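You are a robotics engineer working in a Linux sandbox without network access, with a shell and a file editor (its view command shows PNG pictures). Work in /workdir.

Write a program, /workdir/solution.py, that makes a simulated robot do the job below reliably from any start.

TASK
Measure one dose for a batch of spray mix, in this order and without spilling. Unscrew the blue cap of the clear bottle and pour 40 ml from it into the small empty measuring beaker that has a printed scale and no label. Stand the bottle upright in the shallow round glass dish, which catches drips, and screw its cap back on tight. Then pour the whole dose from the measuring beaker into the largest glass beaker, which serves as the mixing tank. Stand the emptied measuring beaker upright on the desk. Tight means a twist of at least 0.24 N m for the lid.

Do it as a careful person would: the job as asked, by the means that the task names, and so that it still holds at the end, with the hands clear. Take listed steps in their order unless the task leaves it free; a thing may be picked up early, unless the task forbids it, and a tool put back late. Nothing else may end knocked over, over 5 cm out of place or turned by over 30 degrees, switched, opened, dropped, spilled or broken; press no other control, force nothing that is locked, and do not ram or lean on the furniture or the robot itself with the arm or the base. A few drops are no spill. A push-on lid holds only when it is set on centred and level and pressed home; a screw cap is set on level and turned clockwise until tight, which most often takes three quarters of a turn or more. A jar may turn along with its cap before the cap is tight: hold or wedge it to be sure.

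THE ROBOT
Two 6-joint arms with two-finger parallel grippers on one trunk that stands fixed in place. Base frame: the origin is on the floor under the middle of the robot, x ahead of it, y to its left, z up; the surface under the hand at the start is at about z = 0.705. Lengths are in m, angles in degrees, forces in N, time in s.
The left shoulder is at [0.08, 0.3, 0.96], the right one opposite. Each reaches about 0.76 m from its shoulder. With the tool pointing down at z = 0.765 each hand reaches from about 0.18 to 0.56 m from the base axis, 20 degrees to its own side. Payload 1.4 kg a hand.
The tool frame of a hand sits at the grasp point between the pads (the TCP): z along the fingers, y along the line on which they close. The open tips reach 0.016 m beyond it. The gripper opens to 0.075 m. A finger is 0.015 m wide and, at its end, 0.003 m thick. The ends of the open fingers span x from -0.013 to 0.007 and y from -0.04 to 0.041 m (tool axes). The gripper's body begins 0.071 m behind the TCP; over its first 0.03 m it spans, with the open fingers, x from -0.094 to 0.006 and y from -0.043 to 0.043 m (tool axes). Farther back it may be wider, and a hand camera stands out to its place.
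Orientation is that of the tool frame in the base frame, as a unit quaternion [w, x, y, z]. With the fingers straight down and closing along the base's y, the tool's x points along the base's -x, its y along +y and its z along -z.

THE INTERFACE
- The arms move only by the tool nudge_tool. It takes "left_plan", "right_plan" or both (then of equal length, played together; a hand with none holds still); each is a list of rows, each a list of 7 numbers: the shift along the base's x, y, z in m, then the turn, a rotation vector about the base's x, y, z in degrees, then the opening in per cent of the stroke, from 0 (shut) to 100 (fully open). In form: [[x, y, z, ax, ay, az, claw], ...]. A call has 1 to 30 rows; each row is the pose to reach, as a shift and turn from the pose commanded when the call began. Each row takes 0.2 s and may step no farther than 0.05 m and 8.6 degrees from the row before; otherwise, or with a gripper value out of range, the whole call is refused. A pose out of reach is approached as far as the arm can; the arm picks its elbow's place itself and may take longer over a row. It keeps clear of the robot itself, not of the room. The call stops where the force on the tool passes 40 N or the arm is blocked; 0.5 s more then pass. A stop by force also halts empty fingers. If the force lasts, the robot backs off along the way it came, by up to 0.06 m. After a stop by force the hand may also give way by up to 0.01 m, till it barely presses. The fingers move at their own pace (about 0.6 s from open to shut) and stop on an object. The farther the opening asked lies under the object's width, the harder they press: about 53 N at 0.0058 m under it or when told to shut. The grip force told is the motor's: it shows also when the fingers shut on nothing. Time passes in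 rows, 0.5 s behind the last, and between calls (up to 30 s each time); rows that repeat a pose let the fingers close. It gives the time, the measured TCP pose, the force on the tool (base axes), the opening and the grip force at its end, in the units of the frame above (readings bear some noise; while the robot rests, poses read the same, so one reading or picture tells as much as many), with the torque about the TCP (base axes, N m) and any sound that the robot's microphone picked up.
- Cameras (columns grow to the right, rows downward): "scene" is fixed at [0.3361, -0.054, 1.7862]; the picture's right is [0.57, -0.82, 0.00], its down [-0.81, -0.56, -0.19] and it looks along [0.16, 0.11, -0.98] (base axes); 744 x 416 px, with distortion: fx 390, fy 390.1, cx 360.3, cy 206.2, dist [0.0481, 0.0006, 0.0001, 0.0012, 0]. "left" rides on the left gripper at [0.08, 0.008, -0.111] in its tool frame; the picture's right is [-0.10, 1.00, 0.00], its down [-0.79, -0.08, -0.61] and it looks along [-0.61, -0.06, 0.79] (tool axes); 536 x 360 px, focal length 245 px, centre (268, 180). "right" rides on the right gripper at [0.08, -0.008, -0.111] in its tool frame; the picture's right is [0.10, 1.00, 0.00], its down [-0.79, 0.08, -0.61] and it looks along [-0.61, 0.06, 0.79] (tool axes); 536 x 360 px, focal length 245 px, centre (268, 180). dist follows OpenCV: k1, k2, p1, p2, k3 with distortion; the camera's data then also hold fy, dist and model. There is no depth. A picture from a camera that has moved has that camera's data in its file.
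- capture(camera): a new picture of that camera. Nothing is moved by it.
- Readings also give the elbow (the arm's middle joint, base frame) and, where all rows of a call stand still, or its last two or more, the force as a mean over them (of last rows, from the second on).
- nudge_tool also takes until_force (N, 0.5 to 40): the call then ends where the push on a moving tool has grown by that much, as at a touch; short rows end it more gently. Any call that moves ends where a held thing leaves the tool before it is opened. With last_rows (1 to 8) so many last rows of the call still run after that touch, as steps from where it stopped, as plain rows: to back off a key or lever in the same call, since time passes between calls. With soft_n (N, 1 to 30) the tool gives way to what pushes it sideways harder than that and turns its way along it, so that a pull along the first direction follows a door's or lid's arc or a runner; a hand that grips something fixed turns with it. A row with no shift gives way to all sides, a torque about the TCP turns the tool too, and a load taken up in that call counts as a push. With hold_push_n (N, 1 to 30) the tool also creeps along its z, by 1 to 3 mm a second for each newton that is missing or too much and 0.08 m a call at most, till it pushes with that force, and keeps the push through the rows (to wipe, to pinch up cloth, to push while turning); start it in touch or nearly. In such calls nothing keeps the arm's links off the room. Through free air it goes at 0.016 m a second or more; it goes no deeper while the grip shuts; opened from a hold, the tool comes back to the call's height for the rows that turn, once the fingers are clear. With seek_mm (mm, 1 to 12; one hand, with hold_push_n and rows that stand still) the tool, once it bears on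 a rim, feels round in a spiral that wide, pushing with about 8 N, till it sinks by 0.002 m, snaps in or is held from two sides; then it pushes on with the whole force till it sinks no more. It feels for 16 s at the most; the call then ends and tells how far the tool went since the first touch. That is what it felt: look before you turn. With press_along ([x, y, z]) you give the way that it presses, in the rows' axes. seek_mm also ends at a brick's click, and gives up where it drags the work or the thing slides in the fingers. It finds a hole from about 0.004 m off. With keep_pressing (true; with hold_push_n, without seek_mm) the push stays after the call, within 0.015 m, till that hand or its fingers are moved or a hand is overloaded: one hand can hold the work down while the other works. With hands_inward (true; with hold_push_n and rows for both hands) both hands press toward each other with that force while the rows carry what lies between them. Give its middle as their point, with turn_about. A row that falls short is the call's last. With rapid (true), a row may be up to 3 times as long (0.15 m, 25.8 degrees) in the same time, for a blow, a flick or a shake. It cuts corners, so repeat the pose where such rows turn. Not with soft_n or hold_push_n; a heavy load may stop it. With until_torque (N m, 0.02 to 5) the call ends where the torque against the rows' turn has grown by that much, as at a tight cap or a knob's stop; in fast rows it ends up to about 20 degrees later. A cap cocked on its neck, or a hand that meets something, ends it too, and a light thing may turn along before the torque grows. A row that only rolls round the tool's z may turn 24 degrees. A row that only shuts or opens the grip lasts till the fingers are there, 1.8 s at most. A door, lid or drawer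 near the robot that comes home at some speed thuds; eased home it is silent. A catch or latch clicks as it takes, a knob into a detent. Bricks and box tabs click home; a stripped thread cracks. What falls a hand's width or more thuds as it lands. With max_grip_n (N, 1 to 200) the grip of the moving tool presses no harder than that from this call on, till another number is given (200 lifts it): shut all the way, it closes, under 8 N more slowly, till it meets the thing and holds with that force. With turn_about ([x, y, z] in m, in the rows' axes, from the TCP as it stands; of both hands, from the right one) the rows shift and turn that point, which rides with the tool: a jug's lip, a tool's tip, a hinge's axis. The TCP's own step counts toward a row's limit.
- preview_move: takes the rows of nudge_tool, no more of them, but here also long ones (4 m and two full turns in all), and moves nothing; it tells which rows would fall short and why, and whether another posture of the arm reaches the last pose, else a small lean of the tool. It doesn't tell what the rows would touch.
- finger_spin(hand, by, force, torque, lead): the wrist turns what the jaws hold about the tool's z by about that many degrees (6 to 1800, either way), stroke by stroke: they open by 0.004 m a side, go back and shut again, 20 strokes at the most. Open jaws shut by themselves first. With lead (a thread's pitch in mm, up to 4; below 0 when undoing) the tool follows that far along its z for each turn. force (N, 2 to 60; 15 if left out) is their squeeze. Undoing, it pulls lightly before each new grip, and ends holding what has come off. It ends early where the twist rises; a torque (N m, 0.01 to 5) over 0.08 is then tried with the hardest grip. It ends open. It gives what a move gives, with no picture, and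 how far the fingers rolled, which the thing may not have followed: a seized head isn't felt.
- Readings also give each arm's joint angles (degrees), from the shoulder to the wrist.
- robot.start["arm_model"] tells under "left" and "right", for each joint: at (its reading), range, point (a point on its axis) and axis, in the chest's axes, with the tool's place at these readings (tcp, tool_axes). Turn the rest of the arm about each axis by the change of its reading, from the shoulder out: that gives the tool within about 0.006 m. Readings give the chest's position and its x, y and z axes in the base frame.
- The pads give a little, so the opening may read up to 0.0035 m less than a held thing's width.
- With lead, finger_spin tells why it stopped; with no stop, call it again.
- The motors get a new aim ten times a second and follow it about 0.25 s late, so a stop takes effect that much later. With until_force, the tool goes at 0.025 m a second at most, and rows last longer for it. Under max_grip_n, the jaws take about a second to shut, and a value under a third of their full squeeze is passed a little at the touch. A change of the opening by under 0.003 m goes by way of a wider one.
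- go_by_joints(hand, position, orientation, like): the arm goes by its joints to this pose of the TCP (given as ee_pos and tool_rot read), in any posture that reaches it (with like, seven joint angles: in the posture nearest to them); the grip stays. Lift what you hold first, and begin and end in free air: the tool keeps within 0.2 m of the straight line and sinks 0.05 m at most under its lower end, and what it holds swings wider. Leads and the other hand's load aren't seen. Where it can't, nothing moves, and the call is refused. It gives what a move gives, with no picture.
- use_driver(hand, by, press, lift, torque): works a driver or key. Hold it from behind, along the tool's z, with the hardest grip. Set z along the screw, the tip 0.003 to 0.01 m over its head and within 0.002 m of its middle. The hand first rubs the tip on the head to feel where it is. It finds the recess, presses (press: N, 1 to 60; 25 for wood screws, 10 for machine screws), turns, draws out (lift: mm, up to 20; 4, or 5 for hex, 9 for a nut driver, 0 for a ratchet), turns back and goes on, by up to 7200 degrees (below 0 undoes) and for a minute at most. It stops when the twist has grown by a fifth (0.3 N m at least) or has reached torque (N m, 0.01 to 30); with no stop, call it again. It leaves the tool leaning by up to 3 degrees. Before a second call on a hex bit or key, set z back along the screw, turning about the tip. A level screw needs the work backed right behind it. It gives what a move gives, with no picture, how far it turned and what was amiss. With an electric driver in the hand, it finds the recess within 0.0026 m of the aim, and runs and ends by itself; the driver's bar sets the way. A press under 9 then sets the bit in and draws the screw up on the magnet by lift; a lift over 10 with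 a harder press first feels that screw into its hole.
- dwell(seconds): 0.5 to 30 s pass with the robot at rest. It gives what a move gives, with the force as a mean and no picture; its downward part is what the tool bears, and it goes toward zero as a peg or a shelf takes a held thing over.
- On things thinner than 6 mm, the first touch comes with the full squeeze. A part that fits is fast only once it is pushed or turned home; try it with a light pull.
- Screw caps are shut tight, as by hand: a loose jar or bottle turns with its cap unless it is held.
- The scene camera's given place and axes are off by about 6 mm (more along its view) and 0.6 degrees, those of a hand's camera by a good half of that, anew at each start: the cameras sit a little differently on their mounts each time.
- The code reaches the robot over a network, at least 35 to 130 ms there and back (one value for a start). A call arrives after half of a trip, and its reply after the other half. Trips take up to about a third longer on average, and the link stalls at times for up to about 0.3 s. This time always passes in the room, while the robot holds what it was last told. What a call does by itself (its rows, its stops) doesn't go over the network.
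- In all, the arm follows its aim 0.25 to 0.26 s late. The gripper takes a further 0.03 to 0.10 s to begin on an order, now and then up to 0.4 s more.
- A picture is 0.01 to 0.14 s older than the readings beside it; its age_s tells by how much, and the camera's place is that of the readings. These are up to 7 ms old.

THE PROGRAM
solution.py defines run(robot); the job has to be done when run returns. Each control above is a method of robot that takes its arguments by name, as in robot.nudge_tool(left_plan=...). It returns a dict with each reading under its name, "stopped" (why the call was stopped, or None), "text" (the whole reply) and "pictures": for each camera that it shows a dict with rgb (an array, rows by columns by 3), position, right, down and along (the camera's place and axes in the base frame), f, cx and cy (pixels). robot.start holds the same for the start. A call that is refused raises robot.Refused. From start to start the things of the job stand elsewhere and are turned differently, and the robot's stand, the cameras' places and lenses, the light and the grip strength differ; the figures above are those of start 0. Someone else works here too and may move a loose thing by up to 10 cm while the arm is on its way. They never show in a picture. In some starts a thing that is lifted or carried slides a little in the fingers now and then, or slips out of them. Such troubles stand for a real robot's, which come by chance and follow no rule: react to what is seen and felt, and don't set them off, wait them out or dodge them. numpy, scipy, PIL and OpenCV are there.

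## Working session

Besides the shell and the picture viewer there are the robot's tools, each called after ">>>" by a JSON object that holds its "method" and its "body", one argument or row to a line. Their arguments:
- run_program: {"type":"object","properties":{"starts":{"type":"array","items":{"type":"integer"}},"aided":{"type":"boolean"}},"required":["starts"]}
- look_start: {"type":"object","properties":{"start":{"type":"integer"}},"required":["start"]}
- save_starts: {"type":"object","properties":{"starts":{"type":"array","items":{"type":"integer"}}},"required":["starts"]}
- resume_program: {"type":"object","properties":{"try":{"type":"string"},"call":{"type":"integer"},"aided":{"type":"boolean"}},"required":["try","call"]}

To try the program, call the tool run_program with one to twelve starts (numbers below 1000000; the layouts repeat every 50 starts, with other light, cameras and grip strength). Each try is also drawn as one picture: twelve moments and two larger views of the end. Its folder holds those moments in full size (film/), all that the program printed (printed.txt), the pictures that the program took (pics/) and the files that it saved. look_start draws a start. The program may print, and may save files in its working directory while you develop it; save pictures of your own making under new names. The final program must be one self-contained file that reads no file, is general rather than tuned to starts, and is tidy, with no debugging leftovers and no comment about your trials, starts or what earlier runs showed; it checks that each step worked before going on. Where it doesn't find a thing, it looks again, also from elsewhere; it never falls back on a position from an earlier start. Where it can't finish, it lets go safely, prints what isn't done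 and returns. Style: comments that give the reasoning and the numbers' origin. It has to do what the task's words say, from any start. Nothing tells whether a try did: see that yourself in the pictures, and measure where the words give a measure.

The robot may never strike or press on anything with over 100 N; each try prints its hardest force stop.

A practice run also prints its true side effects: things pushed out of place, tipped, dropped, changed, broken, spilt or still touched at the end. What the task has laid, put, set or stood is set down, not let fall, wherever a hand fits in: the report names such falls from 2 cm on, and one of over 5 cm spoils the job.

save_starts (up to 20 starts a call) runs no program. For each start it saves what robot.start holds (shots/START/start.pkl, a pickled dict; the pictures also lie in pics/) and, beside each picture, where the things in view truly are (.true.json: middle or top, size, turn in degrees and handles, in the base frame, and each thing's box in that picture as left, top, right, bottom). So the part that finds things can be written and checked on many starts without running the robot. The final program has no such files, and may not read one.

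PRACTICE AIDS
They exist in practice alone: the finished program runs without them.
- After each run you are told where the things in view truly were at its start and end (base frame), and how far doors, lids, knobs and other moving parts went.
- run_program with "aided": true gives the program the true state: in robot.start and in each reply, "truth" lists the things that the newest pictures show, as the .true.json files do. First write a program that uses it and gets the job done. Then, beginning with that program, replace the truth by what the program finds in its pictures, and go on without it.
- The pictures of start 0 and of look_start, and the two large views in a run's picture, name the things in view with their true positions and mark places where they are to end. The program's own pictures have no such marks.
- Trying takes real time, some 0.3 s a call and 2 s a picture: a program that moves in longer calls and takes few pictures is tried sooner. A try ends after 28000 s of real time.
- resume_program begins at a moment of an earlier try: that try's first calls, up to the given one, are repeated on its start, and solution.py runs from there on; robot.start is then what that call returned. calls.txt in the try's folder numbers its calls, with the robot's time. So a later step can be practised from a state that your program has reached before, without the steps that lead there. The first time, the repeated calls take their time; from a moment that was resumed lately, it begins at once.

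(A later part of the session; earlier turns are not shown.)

```bash
cd /workdir; cat src/p2_vision.py
```

```text
# ------------------------------------------------------------------------------------------------ vision

class View:
    """A picture with its camera."""

    def __init__(self, picture, position=None, axes=None):
        self.rgb = np.asarray(picture["rgb"]).astype(np.float32)
        self.position = np.array(picture["position"], float) if position is None else position
        self.axes = square_up([picture["right"], picture["down"], picture["along"]]) if axes is None else axes
        self.f = float(picture["f"])
        self.K = np.array([[self.f, 0, picture["cx"]], [0, picture.get("fy", self.f), picture["cy"]], [0, 0, 1.0]])
        self.dist = np.array(picture.get("dist", np.zeros(5)), float)

    def pixels(self, points):
        c = (np.asarray(points, float) - self.position) @ self.axes.T
        x, y = (c[..., k] / np.maximum(c[..., 2], 1e-3) for k in (0, 1))
        k1, k2, p1, p2, k3 = self.dist
        r2 = np.minimum(x * x + y * y, 4.0)
        grow = 1 + r2 * (k1 + r2 * (k2 + r2 * k3))
        x, y = x * grow + 2 * p1 * x * y + p2 * (r2 + 2 * x * x), y * grow + p1 * (r2 + 2 * y * y) + 2 * p2 * x * y
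        return np.stack([x * self.K[0, 0] + self.K[0, 2], y * self.K[1, 1] + self.K[1, 2]], -1) - 0.5

    def ray(self, pixel):
        x, y = cv2.undistortPoints(np.array([[pixel]], float) + 0.5, self.K, self.dist)[0, 0]
        return unit(np.array([x, y, 1.0]) @ self.axes)

    def at_height(self, pixel, z):
        ray = self.ray(pixel)
        return self.position + ray * (z - self.position[2]) / min(ray[2], -1e-3)

    def scale(self, point):
        """Pixels per metre at this point."""
        return self.f / max((point - self.position) @ self.axes[2], 0.03)

    def behind(self, centre, axis, radius, half_height):
        """A mask of what a cylinder covers in the picture, with two pixels to spare."""
        corners = self.pixels(np.vstack([circle(centre + z * axis, axis, radius) for z in (-half_height, half_height)]))
        mask = cv2.fillConvexPoly(np.zeros(self.rgb.shape[:2], np.uint8), cv2.convexHull(np.round(corners).astype(np.int32)), 1)
        return cv2.dilate(mask, np.ones((5, 5))) > 0

    def circle(self, centre, axis, radius, count=48):
        """The pixels of a circle and their outward normals."""
        px = self.pixels(circle(centre, axis, radius, count))
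        return px, outward(px)


def outward(loop):
    """The outward normals of a closed loop of pixels."""
    along = np.roll(loop, -1, 0) - np.roll(loop, 1, 0)
    normal = np.c_[along[:, 1], -along[:, 0]] / (np.linalg.norm(along, axis=1, keepdims=True) + 1e-9)
    return normal * np.sign(((loop - loop.mean(0)) * normal).sum())


def square_up(axes):
    u, _, vt = np.linalg.svd(np.array(axes, float))
    return u @ vt


def sample(image, px):
    return map_coordinates(image, [px[..., 1], px[..., 0]], order=1)


def grid(reach, step):
    return np.mgrid[-reach:reach + step / 2:step, -reach:reach + step / 2:step].reshape(2, -1).T


def leaning(angles):
    """The upright direction, turned about x and y."""
    return from_rotvec([angles[0], angles[1], 0]) @ UP


# The hand cameras as given: place and axes in the tool frame, and the lens.
CAMERA_PLACE = {hand: np.array([0.08, -0.008 * side, -0.111]) for hand, side in SIDE.items()}
CAMERA_AXES = {hand: square_up([(0.098 * side, 0.995, 0), (-0.787, 0.078 * side, -0.612), (-0.609, 0.060 * side, 0.791)])
               for hand, side in SIDE.items()}
HAND_FOCAL, HAND_CENTRE = 244.7, np.array([268.0, 180.0])
# The two open finger tips in the right hand's picture: where they lie, and their outlines from there (pixels).
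TIP_PIXELS = np.array([(200.0, 147.0), (334.0, 157.0)])
TIP_OUTLINES = np.array([
    [(-27.3, 26), (-15.7, 14), (-6.3, 3), (-3.8, 0), (-1.8, -3.3), (2.2, -3.3), (3.9, 0), (4.7, 12), (3.4, 26)],
    [(-7.7, 26), (-7.4, 14), (-4.7, 3), (-3.8, 0), (-2.0, -3.3), (1.9, -3.3), (3.9, 0), (9.6, 8), (22.8, 26)]])
TIP_MIDDLE, TIP_SPAN = np.array([0.0052, 0.0, 0.0118]), 0.078


def camera_place(hand, pictures):
    """Where the camera really sits on the tool, from where it sees its own open finger tips.

    Pictures with different backgrounds are summed, as only the dark fingers stay put in them.
    """
    slopes = []
    for picture in pictures:
        grey = np.log(np.asarray(picture["rgb"], np.float32).max(2) + 12)
        slopes.append(np.gradient(cv2.GaussianBlur(grey[:, ::-1] if hand == "left" else grey, (0, 0), 0.8)))
    tips = []
    for corners, tip in zip(TIP_OUTLINES, TIP_PIXELS):
        sides = [(a, b - a, np.ceil(np.linalg.norm(b - a))) for a, b in zip(corners[:-1], corners[1:])]
        points = np.array([a + d * t / n for a, d, n in sides for t in np.arange(0.5, n)])
        normals = np.array([unit(np.array([d[1], -d[0]])) for _, d, n in sides for _ in range(int(n))])
        for reach, step in ((24, 1.0), (1, 0.1)):
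            tries = tip + grid(reach, step)
            at = tries[:, None] + points
            rise = np.array([sample(gx, at) * normals[:, 0] + sample(gy, at) * normals[:, 1] for gy, gx in slopes])
            tip = tries[np.tanh(rise / 0.25).sum((0, 2)).argmax()]
        tips.append(tip + 0.5 - HAND_CENTRE)
    tips = np.array(tips[::-1]) * [-1, 1] if hand == "left" else np.array(tips)
    rays = np.c_[tips / HAND_FOCAL, [1, 1]] @ CAMERA_AXES[hand]
    rays /= np.hypot(rays[:, 0], rays[:, 2])[:, None]
    seen = rays * TIP_SPAN / (rays[1, 1] - rays[0, 1])
    if np.linalg.norm((seen[1] - seen[0])[[0, 2]]) > 0.002:  # not a mirrored pair, so not the fingers
        return CAMERA_PLACE[hand]
    return TIP_MIDDLE - seen.mean(0)


def in_plain_view(hand, p, R, points):
    """Whether the hand's camera shows these points well inside its picture and beside its half-shut fingers."""
    c = ((points - p) @ R - CAMERA_PLACE[hand]) @ CAMERA_AXES[hand].T
    u, v = HAND_FOCAL * c[:, :2].T / np.maximum(c[:, 2], 1e-3)
    beside_fingers = (v < -50) | (np.abs(u) > 55 + 0.85 * (v + 32))
    return bool(np.all((np.abs(u) < 240) & (np.abs(v) < 155) & beside_fingers))


# Clear glass shows only as lines: a beaker's rim is bluer than what lies behind it, the edges of the dish
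# are dark, and a wall or a liquid's surface is a step to darker. The sizes are those of the glassware as
# these lines show it: circles as (radius, height, look), the wall as (radius, from, to), the foot's radius.
BLUE_LINE, DARK_LINE, STEP = 0, 1, 2
OUTLINES = {
    "beaker": dict(circles=[(0.0260, 0.0705, BLUE_LINE)], wall=(0.0250, 0.008, 0.062), foot=0.0232),
    "tank": dict(circles=[(0.0465, 0.1240, BLUE_LINE)], wall=(0.0450, 0.008, 0.115), foot=0.0442),
    "dish": dict(circles=[(0.0355, 0.0020, DARK_LINE), (0.0432, 0.0135, DARK_LINE)]),
    "dish from above": dict(circles=[(0.0355, 0.0020, DARK_LINE)]),
    "bottle": dict(circles=[(0.0330, 0.072, STEP), (0.0312, 0.039, STEP)]),
}


def outline(view, name, foot, axis=UP):
    """Pixels, outward normals and looks of the lines that a glass thing shows to this camera."""
    shape = OUTLINES[name]
    to_camera = view.position - foot
    front = to_camera - (to_camera @ axis) * axis
    span = np.linalg.norm(front)
    front, side = unit(front), np.cross(axis, unit(front))
    parts = []

    def add(angles, radius, heights, look, upright=False):
        out = np.cos(angles)[:, None] * front + np.sin(angles)[:, None] * side
        points = foot + radius * out + np.multiply.outer(heights + 0 * angles, axis)
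        parts.append((points, axis + 0 * out if upright else np.cross(axis, out), out, np.full(len(angles), look)))
    for radius, height, look in shape["circles"]:
        add(np.linspace(0, 2 * np.pi, 56, endpoint=False), radius, height, look)
    if "wall" in shape and span > 1.5 * shape["wall"][0]:
        radius, low, high = shape["wall"]
        count = int(np.clip(40 * span / np.linalg.norm(to_camera), 2, 20))  # the steeper the view, the shorter
        for sign in (-1, 1):
            add(np.full(count, sign * np.arccos(radius / span)), radius, np.linspace(low, high, count), STEP, True)
        add(np.linspace(-1.1, 1.1, 22), shape["foot"], 0.0008, STEP)
    points, tangents, outs, looks = (np.concatenate(part) for part in zip(*parts))
    px = view.pixels(points)
    along = view.pixels(points + 1e-4 * tangents) - px
    normal = np.c_[along[:, 1], -along[:, 0]] / (np.linalg.norm(along, axis=1, keepdims=True) + 1e-12)
    normal *= np.where(((view.pixels(points + 1e-4 * outs) - px) * normal).sum(1) < 0, -1, 1)[:, None]
    return px, normal, looks


def tint(rgb):
    """How blue each pixel is, whatever its brightness."""
    log = np.log(rgb + 12)
    return log[..., 2] - 0.5 * (log[..., 0] + log[..., 1])


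class Lines:
    """Finds glassware by how strongly a picture shows each of its lines, from -1 to 1."""
    PAD = 140

    def __init__(self, view, hidden=False):
        self.shown = np.ones(view.rgb.shape[:2], np.float32) * np.logical_not(hidden)

        def slope(image, dx, dy):
            return cv2.Sobel(image, cv2.CV_32F, dx, dy, ksize=1 if 2 in (dx, dy) else 3) * self.shown

        def bend(image):
            return [slope(image, 2, 0), slope(image, 1, 1) / 4, slope(image, 0, 2)]
        # Logarithms make it independent of the light; each divisor is the contrast of a faint line of its kind.
        red, blue = (cv2.GaussianBlur(np.log(view.rgb[..., k] + 12), (0, 0), 0.9) for k in (0, 2))
        bluish = cv2.GaussianBlur(tint(view.rgb), (0, 0), 1.1)
        self.fields = {BLUE_LINE: bend(-bluish / 0.008), DARK_LINE: bend(blue / 0.06),
                       STEP: [slope(red, 1, 0) / 0.16, slope(red, 0, 1) / 0.16]}
        self.view, self.maps = view, {}

    @staticmethod
    def response(look, field, nx, ny):
        """Contrast across the expected line counts, contrast along it speaks for something else."""
        if look == STEP:
            across, along = field[0] * nx + field[1] * ny, field[0] * ny - field[1] * nx
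        else:
            across = field[0] * nx * nx + 2 * field[1] * nx * ny + field[2] * ny * ny
            along = field[0] + field[2] - across
        return across / (1 + np.abs(across) + np.abs(along) * (4 if look == DARK_LINE else 2))

    def score(self, name, foot, axis=UP):
        px, normal, looks = outline(self.view, name, foot, axis)
        total = 0.0
        for look in np.unique(looks):
            field = [sample(image, px[looks == look]) for image in self.fields[look]]
            total += self.response(look, field, *normal[looks == look].T).sum()
        return total / max(sample(self.shown, px).sum(), 0.6 * len(px))  # a part may be out of sight, but not most

    def best_shift(self, name, foot, reach):
        """The best score as the outline is shifted by up to reach pixels, and the foot and axis that go with it."""
        view = self.view
        px, normal, looks = outline(view, name, foot)
        height, width = view.rgb.shape[:2]
        total = np.zeros((2 * reach + 1,) * 2, np.float32)
        ways = np.round(np.arctan2(normal[:, 1], normal[:, 0]) * 8 / np.pi).astype(int) % np.where(looks == STEP, 16, 8)
        for (u, v), way, look in zip(np.round(px).astype(int).tolist(), ways.tolist(), looks.tolist()):
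            if -reach < u < width + reach and -reach < v < height + reach:
                if (way, look) not in self.maps:
                    nx, ny = toward(22.5 * way)[:2].astype(np.float32)
                    self.maps[way, look] = np.pad(self.response(look, self.fields[look], nx, ny), self.PAD)
                u, v = u + self.PAD - reach, v + self.PAD - reach
                total += self.maps[way, look][v:v + 2 * reach + 1, u:u + 2 * reach + 1]
        v, u = np.unravel_index(total.argmax(), total.shape)
        # A shift in the picture is a turn about the camera, which leans the thing as well.
        rim = foot + UP * OUTLINES[name]["circles"][0][1]
        about = swing(rim - view.position, view.ray(view.pixels(rim) + [u - reach, v - reach]))
        return total[v, u] / len(px), view.position + about @ (foot - view.position), about @ UP

    def search(self, name, places, reach):
        """Scores, feet and axes within reach pixels of the places, the best first."""
        return sorted((self.best_shift(name, foot, reach) for foot in places), key=lambda fit: -fit[0])

    def refine(self, name, foot, axis):
        """Score, foot and axis of the best fit nearby. The dish is too low to show its axis."""
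        height = OUTLINES[name]["circles"][0][1]
        rim, lean = foot + height * axis, np.degrees([-axis[1], axis[0]])
        sight = rim - self.view.position
        across = unit(np.cross(sight, [0.3, 0.2, 0.93]))
        # Each unknown moves the outline by about a pixel.
        basis = np.array([across, np.cross(unit(sight), across), sight / 0.05]) / self.view.scale(rim)

        def pose(v):
            axis = leaning(lean + 2 * v[3:] if len(v) > 3 else lean)
            return rim + v[:3] @ basis - height * axis, axis
        v = np.zeros(3 if name == "dish" else 5)
        for step in (1.5, 0.6):
            options = dict(initial_simplex=np.vstack([v, v + step * np.eye(len(v))]), xatol=0.05, fatol=5e-4)
            v = minimize(lambda w: 0.0012 * (w[3:] ** 2).sum() - self.score(name, *pose(w)), v,
                         method="Nelder-Mead", options=options).x
        return (self.score(name, *pose(v)), *pose(v))

    def find(self, name, near, radius):
        """The best fit within the radius, for a hand's camera: it may look 10 degrees (45 pixels) off its reading."""
        places = [near + [x, y, 0] for x, y in grid(radius + 0.015, 0.015) if np.hypot(x, y) < radius + 0.02]
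        fits = []
        for _, foot, axis in self.search(name, places, 45):
            if len(fits) < 8 and all(np.linalg.norm(foot - other) > 0.003 or angle_between(axis, lean) > 3 for other, lean in fits):
                fits.append((foot, axis))
        return max((self.refine(name, *fit) for fit in fits), key=lambda fit: fit[0])

    def from_above(self, name, places):
        """The feet of all that looks like the thing to the scene camera within 25 mm of the places, the likeliest first."""
        look, least = ("dish from above", 0.42) if name == "dish" else (name, 0.22)
        height, view = OUTLINES[look]["circles"][0][1], self.view
        fits = self.search(look, places, int(np.ceil(0.025 * view.scale(np.array([0.45, 0.0, DESK])))))
        return [view.at_height(view.pixels(foot + height * axis), DESK + height) - height * UP
                for score, foot, axis in fits if score > least]

    def bottle_axis(self, neck):
        """The direction from the bottle's foot to its neck, which shows how far the camera's reading leans."""
        def value(angles):
            return self.score("bottle", neck - RING_HEIGHT * leaning(angles), leaning(angles)) - 0.0003 * (angles @ angles)
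        angles = np.zeros(2)
        for reach, step in ((7, 1.0), (0.75, 0.25)):
            angles = max(angles + grid(reach, step), key=value)
        return leaning(angles)


def front_edge(view):
    """Where the desk's pale top gives way to the brown floor and the dark robot, in the scene camera's picture."""
    xs = np.arange(0.15, 0.45, 0.005)
    strip = np.stack(np.broadcast_arrays(xs[:, None], np.linspace(-0.25, 0.15, 41), DESK), -1)
    pale = np.median(sample(view.rgb[..., 2], view.pixels(strip)), axis=1)
    return xs[1 + np.argmax(pale[2:] - pale[:-2])]


# The bottle's neck bears a thin blue ring, by which it is aimed at. Heights are from the bottle's foot.
RING_RADIUS, RING_OUTSIDE, RING_HEIGHT = 0.0152, 0.0168, 0.1165
MOUTH_RADIUS, MOUTH_HEIGHT = 0.013, 0.133
CAP_RADIUS = 0.017
CAP_TIGHT, CAP_LOOSE = 0.0115, 0.0155  # the cap's middle over the ring, screwed home and just resting
CAP_ALONE = [(0.016, 0.008), (CAP_RADIUS, 0.007), (CAP_RADIUS, -0.008)]  # radius and height from its middle
CAP_WITH_RING = CAP_ALONE + [(0.0165, -0.0125)]


def blueness(rgb):
    return (rgb[..., 2] - np.maximum(rgb[..., 0], rgb[..., 1])) / (rgb[..., 2] + 25.0)


def blue_excess(rgb):
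    return rgb[..., 2] - 0.5 * (rgb[..., 0] + rgb[..., 1])


def falling_edge(steps, share):
    """Where along the steps each row of shares first falls from 1 to 0."""
    return steps[0] + (steps[1] - steps[0]) * (np.minimum.accumulate(share, 1).sum(1) - 0.5)


def outside_hull(corners, points):
    """How far each point lies outside the convex hull of the corners."""
    hull = corners[cv2.convexHull(corners.astype(np.float32), returnPoints=False)[:, 0]]
    edge = np.roll(hull, -1, 0) - hull
    normal = np.c_[edge[:, 1], -edge[:, 0]] / (np.linalg.norm(edge, axis=1, keepdims=True) + 1e-9)
    normal *= -np.sign(((hull.mean(0) - hull) * normal).sum())
    return (points @ normal.T - (hull * normal).sum(1)).max(1)


def blue_blobs(view, z):
    """The places of round blue patches that have the cap's size if they lie at this height, the likeliest first."""
    mask = cv2.morphologyEx((blueness(view.rgb) > 0.25).astype(np.uint8), cv2.MORPH_OPEN, np.ones((5, 5)))
    _, _, stats, middles = cv2.connectedComponentsWithStats(mask)
    blobs = []
    for (_, _, width, height, area), middle in zip(stats[1:], middles[1:]):
        place = view.at_height(middle, z)
        size = np.sqrt(area / np.pi) / view.scale(place) / CAP_RADIUS
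        if 0.65 < size < 1.6 and area > 0.45 * max(width, height) ** 2:
            blobs.append((abs(np.log(size)), place))
    return [place for _, place in sorted(blobs, key=lambda blob: blob[0])]


def cap_edge(view, blob, margin):
    """Points on the convex outline of a blue patch and of blue within margin pixels of it, to a part of a pixel."""
    close = cv2.distanceTransform((~blob).astype(np.uint8), cv2.DIST_L2, 3) < margin
    mask = ((blueness(view.rgb) > 0.25) & close).astype(np.uint8)
    contours = cv2.findContours(mask, cv2.RETR_EXTERNAL, cv2.CHAIN_APPROX_NONE)[0]
    edge = np.vstack([contour[:, 0] for contour in contours if len(contour) > 15]).astype(float)
    edge = edge[outside_hull(edge, edge) > -1.2]
    normal = np.array([outside_hull(edge, edge + d) - outside_hull(edge, edge - d) for d in 3 * np.eye(2)]).T
    normal /= np.linalg.norm(normal, axis=1, keepdims=True) + 1e-9
    steps = np.arange(-2.0, 3.6, 0.25)
    profile = sample(blue_excess(view.rgb), edge[:, None] + steps[:, None] * normal[:, None])
    inner, outer = profile[:, :5].max(1), profile[:, -3:].mean(1)
    share = np.clip((profile - outer[:, None]) / np.maximum(inner - outer, 1)[:, None], 0, 1)
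    offset = steps[0] + 0.25 * (np.maximum.accumulate(share[:, ::-1], 1).sum(1) - 0.5)
    inside = np.all((edge > 4) & (edge < np.array(mask.shape[::-1]) - 5), axis=1)
    return (edge + offset[:, None] * normal)[inside & (inner - outer > 15)]


def fit_cap(view, near, radius, shape, axis=UP):
    """The middle of the cap if it shows within the radius, from its outline; its size gives its range."""
    mask = cv2.morphologyEx((blueness(view.rgb) > 0.25).astype(np.uint8), cv2.MORPH_OPEN, np.ones((5, 5)))
    _, labels, stats, middles = cv2.connectedComponentsWithStats(mask)
    fits = []
    for label in np.flatnonzero(stats[1:, 4] > 150) + 1:
        size = np.sqrt(stats[label, 4] / np.pi)
        ray = view.ray(middles[label])
        middle = view.position + ray * view.f * CAP_RADIUS / size / (ray @ view.axes[2])
        if apart(middle, near) > radius + 0.05 or abs(middle[2] - near[2]) > 0.06:
            continue
        edge = cap_edge(view, labels == label, 0.45 * size if shape is CAP_WITH_RING else 2)
        if len(edge) < 30:
            continue

        def miss(centre):
            return outside_hull(view.pixels(np.vstack([circle(centre + z * axis, axis, r) for r, z in shape])), edge)
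        for slack in (3.0, 0.7):
            middle = least_squares(miss, middle, loss="cauchy", f_scale=slack, x_scale=0.001).x
        error = np.median(np.abs(miss(middle)))
        if error < 0.03 * size and apart(middle, near) < radius and abs(middle[2] - near[2]) < 0.03:
            fits.append((error / size, middle))
    return min(fits, key=lambda fit: fit[0])[1] if fits else None


def cap_from_side(view, near, radius):
    """The middle of the cap if it shows within the radius, by its sides and lower edge: its top mirrors the room."""
    disc = cv2.getStructuringElement(cv2.MORPH_ELLIPSE, (int(0.5 * CAP_RADIUS * view.scale(near)) | 1,) * 2)
    mask = cv2.morphologyEx((blueness(view.rgb) > 0.25).astype(np.uint8), cv2.MORPH_OPEN, disc)  # drops thin rings
    _, _, stats, middles = cv2.connectedComponentsWithStats(mask)
    excess, fits = blue_excess(view.rgb), []
    for width, pixel in zip(stats[1:, 2], middles[1:]):
        ray = view.ray(pixel)
        start = view.position + ray * view.f * 2 * CAP_RADIUS / width / (ray @ view.axes[2])
        if np.linalg.norm(start - near) > radius + 0.03:
            continue
        front, edge = unit(flat(-ray)), np.arccos(CAP_RADIUS / apart(start, view.position))
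        angles = edge * np.r_[-np.ones(12), np.linspace(-0.8, 0.8, 16), np.ones(12)]
        heights = np.r_[np.linspace(0.004, -0.006, 12), np.full(16, -0.008), np.linspace(-0.006, 0.004, 12)]
        spokes = np.outer(np.cos(angles), front) + np.outer(np.sin(angles), np.cross(UP, front))
        body, outs = CAP_RADIUS * spokes + np.outer(heights, UP), np.where(heights[:, None] < -0.007, -UP, spokes)

        def shown(v, swell=0.0):
            return view.pixels(v[:3] + (body + swell * outs) @ turn(front, v[3]).T)
        pose = np.r_[start, 0.0]
        for reach in (8, 6, 4, 3.5, 3.5):
            px, steps = shown(pose), np.linspace(-reach, reach, 29)
            normal = np.array([unit(v) for v in shown(pose, 0.001) - px])
            profile = sample(excess, px[:, None] + steps[:, None] * normal[:, None])
            inner, outer = np.median(profile[:, :7], axis=1), profile[:, 7:].min(1)
            share = np.clip(2 * (profile - outer[:, None]) / np.maximum(inner - outer, 1)[:, None] - 0.5, 0, 1)
            share[:, :4] = 1
            offset, seen = falling_edge(steps, share), (inner - outer > 15) & (outer < 0.6 * inner)

            def miss(v):
                return np.r_[(((shown(v) - px) * normal).sum(1) - offset) * seen, (v[:3] - start) / 0.02, v[3] / 12]
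            fit = least_squares(miss, pose, loss="cauchy", f_scale=0.2 * reach, x_scale=[0.001, 0.001, 0.001, 1])
            pose = fit.x
        share = np.mean(seen & (np.abs(fit.fun[:-4]) < 1.0))
        if share > 0.6 and np.linalg.norm(pose[:3] - near) < radius:
            fits.append((share, pose[:3]))
    return max(fits, key=lambda fit: fit[0])[1] if fits else None


def fit_ring(view, near, radius, axis=UP, cap=None):
    """The middle of the neck's ring if it shows within the radius. From beside the cap only its near side counts."""
    excess = blue_excess(view.rgb)
    blue = np.clip(excess, 0, None) * (blueness(view.rgb) > 0.08)
    scale = view.scale(near)
    width = max(3.5, 0.0032 * scale)
    spokes = circle(np.zeros(3), axis, 1.0)
    shown = spokes @ unit(flat(view.position - near)) > (-2 if cap is None else -0.3)
    if cap is not None:
        blue[view.behind(cap, UP, CAP_RADIUS, 0.008)] = 0
    # A thin line, unlike the cap or the label, is bluer than what lies on both sides of it.
    px, normal = (part[shown] for part in view.circle(near, axis, RING_RADIUS))
    smooth = cv2.GaussianBlur(blue, (0, 0), 0.25 * width)
    shifts = grid(int(radius * scale), max(1, int(0.35 * width)))
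    line = [sample(smooth, shifts[:, None] + px + k * width * normal) for k in (-1, 0, 1)]
    shift = shifts[np.tanh((line[1] - np.maximum(line[0], line[2])).clip(0) / 15).sum(1).argmax()]
    pose = np.r_[view.position + view.ray(view.pixels(near) + shift) * np.linalg.norm(near - view.position), 0.0]
    across = unit(np.cross(axis, near - view.position))

    def outer_edge(v):
        """Its tilt toward the camera is left free, so that only its width tells its range."""
        tilt = turn(across, v[3])
        low, high = (view.pixels(v[:3] + (RING_OUTSIDE * spokes + z * axis) @ tilt.T) for z in (-0.0008, 0.0008))
        out = outward(low + high)
        return (low + high) / 2 + out * np.abs(((high - low) / 2 * out).sum(1))[:, None], out
    steps = np.linspace(-1.1 * width, 0.9 * width, 25)
    for _ in range(6):
        px, normal = outer_edge(pose)
        profile, masked = (sample(image, px[:, None] + steps[:, None] * normal[:, None]) for image in (excess, blue))
        top = masked.argmax(1)
        outer = profile[:, -3:].mean(1)
        contrast = profile[np.arange(len(px)), top] - outer
        seen = shown & (masked.max(1) > 14) & (masked[:, -1] < 0.5 * masked.max(1)) & (contrast > 14)
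        if seen.sum() < 12:
            return None
        share = np.clip((profile - outer[:, None]) / np.maximum(contrast, 1)[:, None], 0, 1)
        share[np.arange(len(steps)) < top[:, None]] = 1
        target = px + normal * falling_edge(steps, share)[:, None]

        def miss(v):
            return np.r_[((outer_edge(v)[0] - target) * normal).sum(1)[seen], (v[:3] - pose[:3]) / 0.01, v[3] / 12]
        fit = least_squares(miss, pose, loss="cauchy", f_scale=0.115 * width, x_scale=[0.001, 0.001, 0.001, 1])
        pose = fit.x
    share = np.sum(np.abs(fit.fun[:-4]) < 0.25 * width) / shown.sum()
    return pose[:3] if share > 0.45 and np.linalg.norm(pose[:3] - near) < radius + 0.01 else None


def snap(image, px, normal, ridge):
    """Moves points along their normals onto the nearest ridge or rise of the image; gives them with weights."""
    steps = np.arange(-2.0, 2.1, 0.25)

    def at(offset):
        return sample(image, px[:, None] + (steps + offset)[:, None] * normal[:, None])
    strength = at(0) - 0.5 * (at(2.5) + at(-2.5)) if ridge else at(1) - at(-1)
    peak = strength.max(1)
    weight = np.clip(strength - 0.6 * peak[:, None], 1e-9, None)
    found = (strength[:, 0] < peak) & (strength[:, -1] < peak)
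    trust = np.clip(peak / max(np.percentile(peak, 70), 1e-6), 0, 1) * found
    return px + normal * (weight @ steps / weight.sum(1))[:, None], normal, trust


class Gauge:
    """Reads the measuring beaker in one picture, by how deep the liquid's surface lies under the rim."""
    RIM_RADIUS, RIM_HEIGHT = OUTLINES["beaker"]["circles"][0][:2]
    SURFACE_RADIUS = 0.0234
    EMPTY_DEPTH, ML_PER_M = 0.0708, 1760.0  # the beaker's inside: its depth, and its bore of 47.3 mm

    def __init__(self, view, rim, axis):
        self.view = view
        self.pose = np.r_[rim, np.degrees([-axis[1], axis[0]])]
        bluish = cv2.GaussianBlur(tint(view.rgb), (0, 0), 0.7)
        for _ in range(3):
            self.rim_edge = snap(bluish, *self.rim_circle(self.pose), ridge=True)
            self.pose = self.fit(self.pose)
        self.rim, self.axis = self.pose[:3], leaning(self.pose[3:])
        # The liquid is faintly green: it takes more of the red than glass or a shadow does.
        self.red = cv2.GaussianBlur(np.log((view.rgb[..., 0] + 12) / (view.rgb[..., 1] + 12)), (0, 0), 0.7)

    def rim_circle(self, pose):
        return self.view.circle(pose[:3], leaning(pose[3:5]), self.RIM_RADIUS, 72)

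    def surface_circle(self, pose):
        axis = leaning(pose[3:5])
        return self.view.circle(pose[:3] - pose[5] * axis, axis, pose[6], 72)

    def fit(self, start, surface_edge=None):
        """The rim's middle, the two angles of the axis and, given the surface's edge, its depth and radius."""
        def miss(pose):
            pairs = [(self.rim_circle(pose)[0], self.rim_edge)]
            if surface_edge is not None:
                pairs.append((self.surface_circle(pose)[0], surface_edge))
            across = [((px - target) * normal).sum(1) * trust for px, (target, normal, trust) in pairs]
            return np.concatenate(across + [(pose[:3] - start[:3]) / 0.005, 0.3 * (pose[3:5] - start[3:5])])
        units = [0.001, 0.001, 0.001, 1, 1, 0.001, 0.001]
        return least_squares(miss, start, loss="soft_l1", f_scale=0.25, x_scale=units[:len(start)]).x

    def volume(self):
        """In ml; None where no calm surface shows, whose edge would be a clear step nearly all the way round."""
        poses = [np.r_[self.pose, depth, self.SURFACE_RADIUS] for depth in np.arange(0.015, 0.07, 0.0004)]
        px, normal = (np.array(part) for part in zip(*map(self.surface_circle, poses)))
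        steps = np.tanh((sample(self.red, px + 1.8 * normal) - sample(self.red, px - 1.5 * normal)) / 0.03).mean(1)
        self.clearness = steps.max()
        if steps.max() < 0.45:
            return None
        pose = poses[steps.argmax()]
        for _ in range(3):
            pose = self.fit(pose, snap(self.red, *self.surface_circle(pose), ridge=False))
        self.fitted = pose
        # The last ripples make the surface seem wider, and higher by as much.
        return (self.EMPTY_DEPTH - pose[5] - (pose[6] - self.SURFACE_RADIUS)) * self.ML_PER_M
```

```bash
cd /workdir; cat src/p3_motion.py
```

```text
# ------------------------------------------------------------------------------------------------ motion

class Trouble(Exception):
    """A step did not work; it may be tried again."""


def blend(a, b, share):
    return a[0] + share * (b[0] - a[0]), from_rotvec(share * rotvec(b[1] @ a[1].T)) @ a[1]


def strides(a, b, step, angle):
    """How many steps of this length or angle lie between two poses."""
    return max(np.linalg.norm(b[0] - a[0]) / step, np.linalg.norm(rotvec(b[1] @ a[1].T)) / angle, 1e-6)


def paced(path, step, angle):
    """One pose for each row along a path; the first and last rows are short, so that nothing sloshes or swings."""
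    marks = np.cumsum([0] + [strides(a, b, step, angle) for a, b in zip(path, path[1:])])
    lengths = np.ones(int(np.ceil(marks[-1])) + (marks[-1] > 2))
    lengths[[0, -1]] = 0.5
    poses = []
    for mark in np.cumsum(lengths) * marks[-1] / lengths.sum():
        k = min(np.searchsorted(marks, mark), len(path) - 1)
        poses.append(blend(path[k - 1], path[k], (mark - marks[k - 1]) / (marks[k] - marks[k - 1])))
    return poses


def raised(pose, height):
    return pose[0] + height * UP, pose[1]


# Each thing as a stack of cylinders (radius, height of the top), and its width where it is gripped.
STACKS = {"bottle": [(0.033, 0.085), (0.025, 0.105), (0.018, 0.137)], "beaker": [(0.028, 0.072)],
          "tank": [(0.048, 0.125)], "dish": [(0.044, 0.014)], "cap": [(0.017, 0.016)]}
WIDTHS = {"bottle": 0.066, "beaker": 0.055, "cap": 0.034}
NOTHING = np.array([[9.0, 9.0, 9.0, 0.0]])  # a ball out of everyone's way


class Held:
    """A thing in the fingers: the middle of its foot and its axis, in the tool frame."""

    def __init__(self, name, pose, foot):
        self.name, self.heading, self.upright = name, azimuth_of(pose[1][:, 2]), pose[1]
        self.foot, self.axis = (foot - pose[0]) @ pose[1], UP @ pose[1]
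        balls, low = [], 0.0
        for radius, top in STACKS[name]:
            for height in np.linspace(low + 0.008, top - 0.008, int((top - low) / 0.025) + 1):
                balls += [(*point, 0.008) for point in circle(self.foot + height * self.axis, self.axis, radius - 0.007, 8)]
            low = top
        self.balls = np.array(balls)

    def standing(self, foot, heading):
        """The tool pose in which it is upright with its foot there."""
        R = turn(UP, heading - self.heading) @ swing(self.upright @ self.axis, UP) @ self.upright
        return foot - R @ self.foot, R

    def pouring(self, lip, heading, azimuth, tilt, height, radius):
        """The tool pose in which it is tipped toward the azimuth, with the lowest point of its mouth at the lip."""
        p, R = self.standing(-height * UP - radius * toward(azimuth), heading)
        tip = turn(toward(azimuth + 90), tilt)
        return lip + tip @ p, tip @ R


class Arm:
    """One arm. Its soft joints trail their command, so each move is given from where the hand is read to be."""

    def __init__(self, robot, hand, readings):
        self.robot, self.hand, self.readings = robot, hand, readings
        self.camera = CAMERA_PLACE[hand]
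        self.plumb = np.eye(3)  # from the tool's frame as read to the true one, as far as a picture has shown it
        self.claw = 100.0
        self.held = None
        self.aim = self.pose

    @property
    def pose(self):
        w, x, y, z = self.readings[self.hand + "_tool_rot"]
        return np.array(self.readings[self.hand + "_ee_pos"]), Rotation.from_quat([x, y, z, w]).as_matrix() @ self.plumb

    @property
    def heading(self):
        return azimuth_of(self.pose[1][:, 2])

    @property
    def opening(self):
        return self.readings[self.hand + "_opening"]

    def held_point(self, height=0.0):
        """Where the point of the held thing's axis at this height over its foot is."""
        p, R = self.pose
        return p + R @ (self.held.foot + height * self.held.axis)

    def view(self, picture):
        p, R = self.pose
        return View(picture, p + R @ self.camera, CAMERA_AXES[self.hand] @ R.T)

    def look(self):
        return self.view(self.robot.capture(camera=self.hand)["pictures"][self.hand])

    def set_plumb(self, axis, point):
        """Takes an axis that was seen for truly upright; gives where a point seen with it then lies."""
        p, R = self.pose
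        fix = swing(axis, UP)
        change = R.T @ fix @ R
        self.plumb, self.aim = self.plumb @ change, (self.aim[0], self.aim[1] @ change)
        return p + fix @ (point - p)

    def rows(self, poses, start):
        return [[*map(float, p - start[0]), *map(float, rotvec(R @ start[1].T)), float(self.claw)] for p, R in poses]

    def book(self, reply, start, end):
        """Notes a call's outcome; tells whether it was stopped."""
        self.readings.update(reply)
        cut_short = reply["stopped"] or "out of reach" in reply["text"]
        self.aim = self.pose if cut_short else (self.aim[0] + end[0] - start[0], end[1] @ start[1].T @ self.aim[1])
        if self.held and self.opening < WIDTHS[self.held.name] - 0.008:
            name, self.lost_at, self.held = self.held.name, self.held_point(), None
            raise Slipped(self, name)
        return bool(reply["stopped"])

    def play(self, poses, start=None, may_stop=False, **options):
        """One row for each pose, reckoned from where the hand is or from start; tells whether they were stopped."""
        start = start or self.pose
        for first in range(0, len(poses), 30):
            part = poses[first:first + 30]
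            reply = self.robot.nudge_tool(**{self.hand + "_plan": self.rows(part, start)}, **options)
            stopped = self.book(reply, start, part[-1])
            if "hold_push_n" in options:
                self.aim = self.pose
            if stopped and not may_stop:
                raise Trouble(f"the {self.hand} arm was stopped: {reply['stopped']}")
            if stopped:
                return True
            start = part[-1]
        return False

    def follow(self, path, step=0.04, angle=8.0, **options):
        return self.play(paced([self.pose] + path, step, angle), **options)

    def shift(self, by, step=0.015):
        p, R = self.pose
        self.follow([(p + by, R)], step)

    def settle(self, pose, within=0.002, tries=3, step=0.02):
        """Goes to a pose, and makes up for what the joints then lack."""
        for _ in range(tries):
            if strides(self.pose, pose, within, 500 * within) < 1:
                break
            self.follow([pose], step, 6.0)

    def wait(self, seconds):
        """The call itself adds half a second."""
        self.play([self.pose] * max(1, round((seconds - 0.5) / 0.2)))

    def relax(self, sag):
        """Commands the pose that the hand is in, so that it neither presses nor springs when it lets go."""
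        p, R = self.pose
        self.follow([(p + np.clip(p - self.aim[0], -0.02, 0.02) + sag * UP, R @ self.aim[1].T @ R)], 0.02)

    def open(self, claw=100.0):
        self.held, self.claw = None, claw
        self.play([self.pose])

    def shut_on(self, name, foot, **options):
        """The pads give, so the opening may read up to 0.0035 less than the thing's width."""
        self.claw = 0.0
        self.play([self.pose], **options)
        if not -0.006 < self.opening - WIDTHS[name] < 0.004:
            width = self.opening
            self.open()
            raise Trouble(f"the {self.hand} hand shut to {width:.3f} m, not on the {name}")
        p, R = self.pose
        self.held = Held(name, (p, R), foot - R[:, 1] * ((foot - p) @ R[:, 1]))  # the fingers centre it

    def lift(self, height):
        """The joints take up their friction and the load before the hand rises, so it needs a second go."""
        self.settle(raised(self.pose, height), 0.006, 2, 0.015)

    def lower_to_touch(self, expected):
        """Lowers the hand to about the expected height, and on until it stays behind its command."""
        p, R = self.pose
        self.settle((np.r_[p[:2], expected + 0.010], R), 0.003, 2, 0.012)
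        behind = 0.0
        for _ in range(9):
            z = self.pose[0][2]
            self.play([(np.r_[p[:2], z - 0.006], R)])
            moved = z - self.pose[0][2]
            behind = behind + 0.006 - moved if moved < 0.003 else 0.0
            if behind > (0.009 if z < expected + 0.008 else 0.02):
                return
        raise Trouble(f"the {self.held.name} met nothing to stand on")


class Slipped(Trouble):
    def __init__(self, arm, name):
        super().__init__(f"the {name} slipped out of the {arm.hand} hand")
        self.arm, self.name = arm, name


class Desk:
    """What stands where, and how much room a pose of an arm has among it."""
    # Other lab things stand behind those of the job, none of the nearer ones higher than a small beaker.
    CLUTTER_TOP = DESK + 0.075
    # A tall cabinet stands right of the work, 0.3 m beyond the things and at least this far from the robot.
    WALL_Y = -0.62

    def __init__(self, arms):
        self.arms = arms
        self.feet = {}
        self.front, self.back, self.wall = 0.25, 0.55, self.WALL_Y

    def posts(self, ignore=()):
        ignore = [*ignore, *(arm.held.name for arm in self.arms.values() if arm.held)]
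        return np.array([(9.0, 9.0, 0.0, 0.0)] + [(*foot[:2], radius, DESK + top) for name, foot in self.feet.items()
                                                 if name not in ignore for radius, top in STACKS[name]])

    @staticmethod
    def balls(arm, pose, opening=None):
        """The arm's balls, or None out of reach, and the way that it has to spare; a joint's degree counts as 4 mm."""
        q = joints_for(arm.hand, *pose)
        if q is None:
            return None, -0.1
        balls = arm_balls(arm.hand, q, *pose, arm.opening if opening is None else opening)
        # A nearly straight arm magnifies its backlash, so what it could still stretch counts too.
        stretch = UPPER_ARM + FOREARM - abs(UPPER_ARM + FOREARM * np.exp(1j * np.radians(q[2] - FOREARM_BEND)))
        return balls, min(stretch + 0.003, 0.004 * np.min([q - JOINT_LOW, JOINT_HIGH - q]))

    def other_arm(self, arm, poses=None):
        other = self.arms["left" if arm.hand == "right" else "right"]
        parts = [self.balls(other, pose)[0] for pose in poses or [other.pose]]
        parts += [placed(other.held.balls, *pose) for pose in poses or [other.pose] if other.held]
        return np.vstack([part for part in parts if part is not None] + [NOTHING])

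    def room(self, arm, poses, posts, other, opening=None, held=None, load_posts=None):
        """The least gap at any of the poses."""
        return min(self.gaps(arm, poses, posts, other, opening, held, load_posts))

    def gaps(self, arm, poses, posts, other, opening=None, held=None, load_posts=None):
        held = held or arm.held
        for pose in poses:
            balls, spare = self.balls(arm, pose, opening)
            if spare < 0:
                yield -0.1
                return
            x, y, z, r = balls.T
            gaps = [spare, gap_to_posts(balls, posts), gap_to_balls(balls, other),
                    (z - r).min() - DESK + 0.012,  # the desk's height is known better than any place on it
                    (y - r).min() - self.wall,
                    (np.maximum(self.back - x, z - self.CLUTTER_TOP) - r).min() + 0.01,
                    (np.max([x - 0.11, np.abs(y) - 0.42, z - 0.96], axis=0) - r).min()]  # the trunk and shoulders
            if held:
                load = placed(held.balls, *pose)
                gaps += [gap_to_posts(load, posts if load_posts is None else load_posts), gap_to_balls(load, other)]
            yield min(gaps)

    def route(self, arm, goal):
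        """The roomiest of the direct way and of detours over and around things. A vessel is kept upright."""
        start, posts, other = arm.pose, self.posts(), self.other_arm(arm)
        keep_upright = arm.held is not None and arm.held.name != "cap"

        def leg(a, b):
            shares = np.linspace(0, 1, int(strides(a, b, 0.025, 12.0)) + 2)[1:]
            ends = [joints_for(arm.hand, *pose) for pose in (a, b)]
            if keep_upright or ends[0] is None or ends[1] is None:
                return [blend(a, b, share) for share in shares]
            return [pose_for(arm.hand, ends[0] + share * (ends[1] - ends[0])) for share in shares]

        def path(stops):
            return [pose for a, b in zip([start] + stops, stops + [goal]) for pose in leg(a, b)]
        tight = [(end[0], 0.03 - max(self.room(arm, [end], posts, other), -0.01)) for end in (start, goal)]

        def room(stops):
            # Next to an end that is itself close to something, no more room can be asked for than it has.
            poses = path(stops)
            return min(gap + max(0.0, *(lack - 0.4 * np.linalg.norm(pose[0] - end) for end, lack in tight))
                       for pose, gap in zip(poses, self.gaps(arm, poses, posts, other)))
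        middle, options = blend(start, goal, 0.5), [(0.0, [])]
        for up in (0.04, 0.08, 0.13, 0.18):
            top = max(start[0][2], goal[0][2]) + up - 0.04
            options += [(0.002 + 0.02 * up, [raised(middle, up)]),
                        (0.003 + 0.02 * up, [raised(end, top - end[0][2]) for end in (start, goal)])]
        for azimuth, by, up in itertools.product(range(0, 360, 60), (0.07, 0.14), (0.0, 0.08)):
            options.append((0.003 + 0.03 * (by + up), [(middle[0] + by * toward(azimuth) + up * UP, middle[1])]))
        stops = roomiest(options, room, least=0.008)
        if stops is None:
            raise Trouble(f"the {arm.hand} hand has no clear way")
        return path(stops)

    def travel(self, arm, goal):
        """An open vessel goes at half the pace."""
        careful = arm.held is not None and arm.held.name != "cap"
        arm.follow(self.route(arm, goal), 0.025 if careful else 0.045, 8.0)
```

```bash
cd /workdir; cat src/p3b_dose.py
```

```text
# -------------------------------------------------------------------------------------------------- dose

DOSE = 40.0


def bottle_tipped(held, rim, heading, azimuth, tilt):
    """The lip comes in and down as the bottle tips, to 18 mm over the middle of the rim."""
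    foot_clear = DESK + 0.04 + MOUTH_HEIGHT * np.cos(np.radians(tilt)) + 0.02 * np.sin(np.radians(tilt))
    z = max(rim[2] + 0.018 + 0.001 * max(0.0, 76 - tilt), foot_clear)
    lip = np.r_[rim[:2], z] - (0.002 + 0.07 * max(0.0, 1 - tilt / 72)) * toward(azimuth)
    return held.pouring(lip, heading, azimuth, tilt, MOUTH_HEIGHT, MOUTH_RADIUS)


def head(portion):
    """How many ml must stand over the lip for a portion to run out in two seconds; as at a weir, flow grows with them."""
    return 3.2 * portion ** 0.74


class Pour:
    """The bottle over the measuring beaker, watched by the left hand's camera, which stays where it is."""
    ML_PER_DEGREE = 8.0  # what comes to stand over the lip while the bottle lies about level
    DRY_TILT = 76.0  # the bottle is half full, so it gives nothing until it is nearly level

    def __init__(self, left, right, heading, azimuth, rim, seen_rim, seen_axis):
        self.left, self.right, self.heading, self.azimuth = left, right, heading, azimuth
        self.rim = rim  # where the right arm has it
        self.seen = seen_rim, seen_axis  # where the left camera has it
        self.offset = None  # of the bottle's ring, from the right arm's readings to the left camera
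        self.tilt = 0.0

    def pose(self, tilt):
        return bottle_tipped(self.right.held, self.rim, self.heading, self.azimuth, tilt)

    def tip_to(self, tilt, seconds=0.0):
        """The turn is reckoned from the last command, and the mouth's place is put right only while nothing flows,
        so that a tilt asked for twice is the same twice."""
        right, start = self.right, self.pose(self.tilt)
        lack = start[0] + start[1] @ (right.held.foot + MOUTH_HEIGHT * right.held.axis) - right.held_point(MOUTH_HEIGHT)
        if tilt <= max(self.tilt, self.DRY_TILT) and np.linalg.norm(lack) > 0.002:
            start = start[0] - lack, start[1]
        path = [self.pose(t) for t in np.linspace(self.tilt, tilt, int(abs(tilt - self.tilt) / 8) + 2)[1:]]
        poses, self.tilt = paced([start] + path, 0.02, 6.0), tilt
        right.play(poses + poses[-1:] * max(0, round((seconds - 0.5) / 0.2) - len(poses)), start)

    def watch(self):
        """The camera sees ring and rim together, which tells where the rim is for the right arm."""
        view, right = self.left.look(), self.right
        rim, axis = self.seen
        score, foot, axis = Lines(view).refine("beaker", rim - Gauge.RIM_HEIGHT * axis, axis)
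        if score < 0.25:
            raise Trouble("the measuring beaker is no longer where it was")
        gauge = Gauge(view, foot + Gauge.RIM_HEIGHT * axis, axis)
        self.seen = gauge.rim, gauge.axis
        ring = right.held_point(RING_HEIGHT)
        near = ring + (gauge.rim - self.rim if self.offset is None else self.offset)
        seen = fit_ring(view, near, 0.035, right.pose[1] @ right.held.axis)
        if seen is not None:
            rim = ring + swing(gauge.axis, UP) @ (gauge.rim - seen)
            self.rim = rim if self.offset is None else (rim + self.rim) / 2
            self.offset = seen - ring
        return gauge, seen is not None

    def aim(self):
        self.tip_to(35)
        self.right.settle(self.pose(35), 0.004, 2)
        for tilt in (58, 66, self.DRY_TILT - 6):
            self.tip_to(tilt, 1.0)
            gauge, aimed = self.watch()
        if not aimed:
            raise Trouble("the left hand's camera does not find the bottle's neck over the beaker")
        return gauge

    def meter(self):
        """Pours in portions, as only a calm surface can be read; each portion tells how far to tip for the next."""
        volume, portion, tilt = self.aim().volume() or 0.0, 0.0, self.DRY_TILT
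        while volume < DOSE - 1.0:
            wanted = min(14.0, 0.7 * (DOSE - volume) + 0.3)
            tilt += np.clip((portion + head(wanted) - head(portion)) / self.ML_PER_DEGREE, -1.5, 2.0)
            if tilt > 108:
                raise Trouble("the bottle gives no more")
            self.tip_to(tilt, 2.0)
            self.tip_to(tilt - 7, 3.0)
            reading = self.watch()[0].volume()
            if reading is None and volume > 0:
                self.tip_to(tilt - 7, 2.0)
                reading = self.watch()[0].volume()
                if reading is None:
                    raise Trouble("the liquid's surface does not show")
            volume, portion = reading or 0.0, max(0.0, (reading or 0.0) - volume)
        return volume
```

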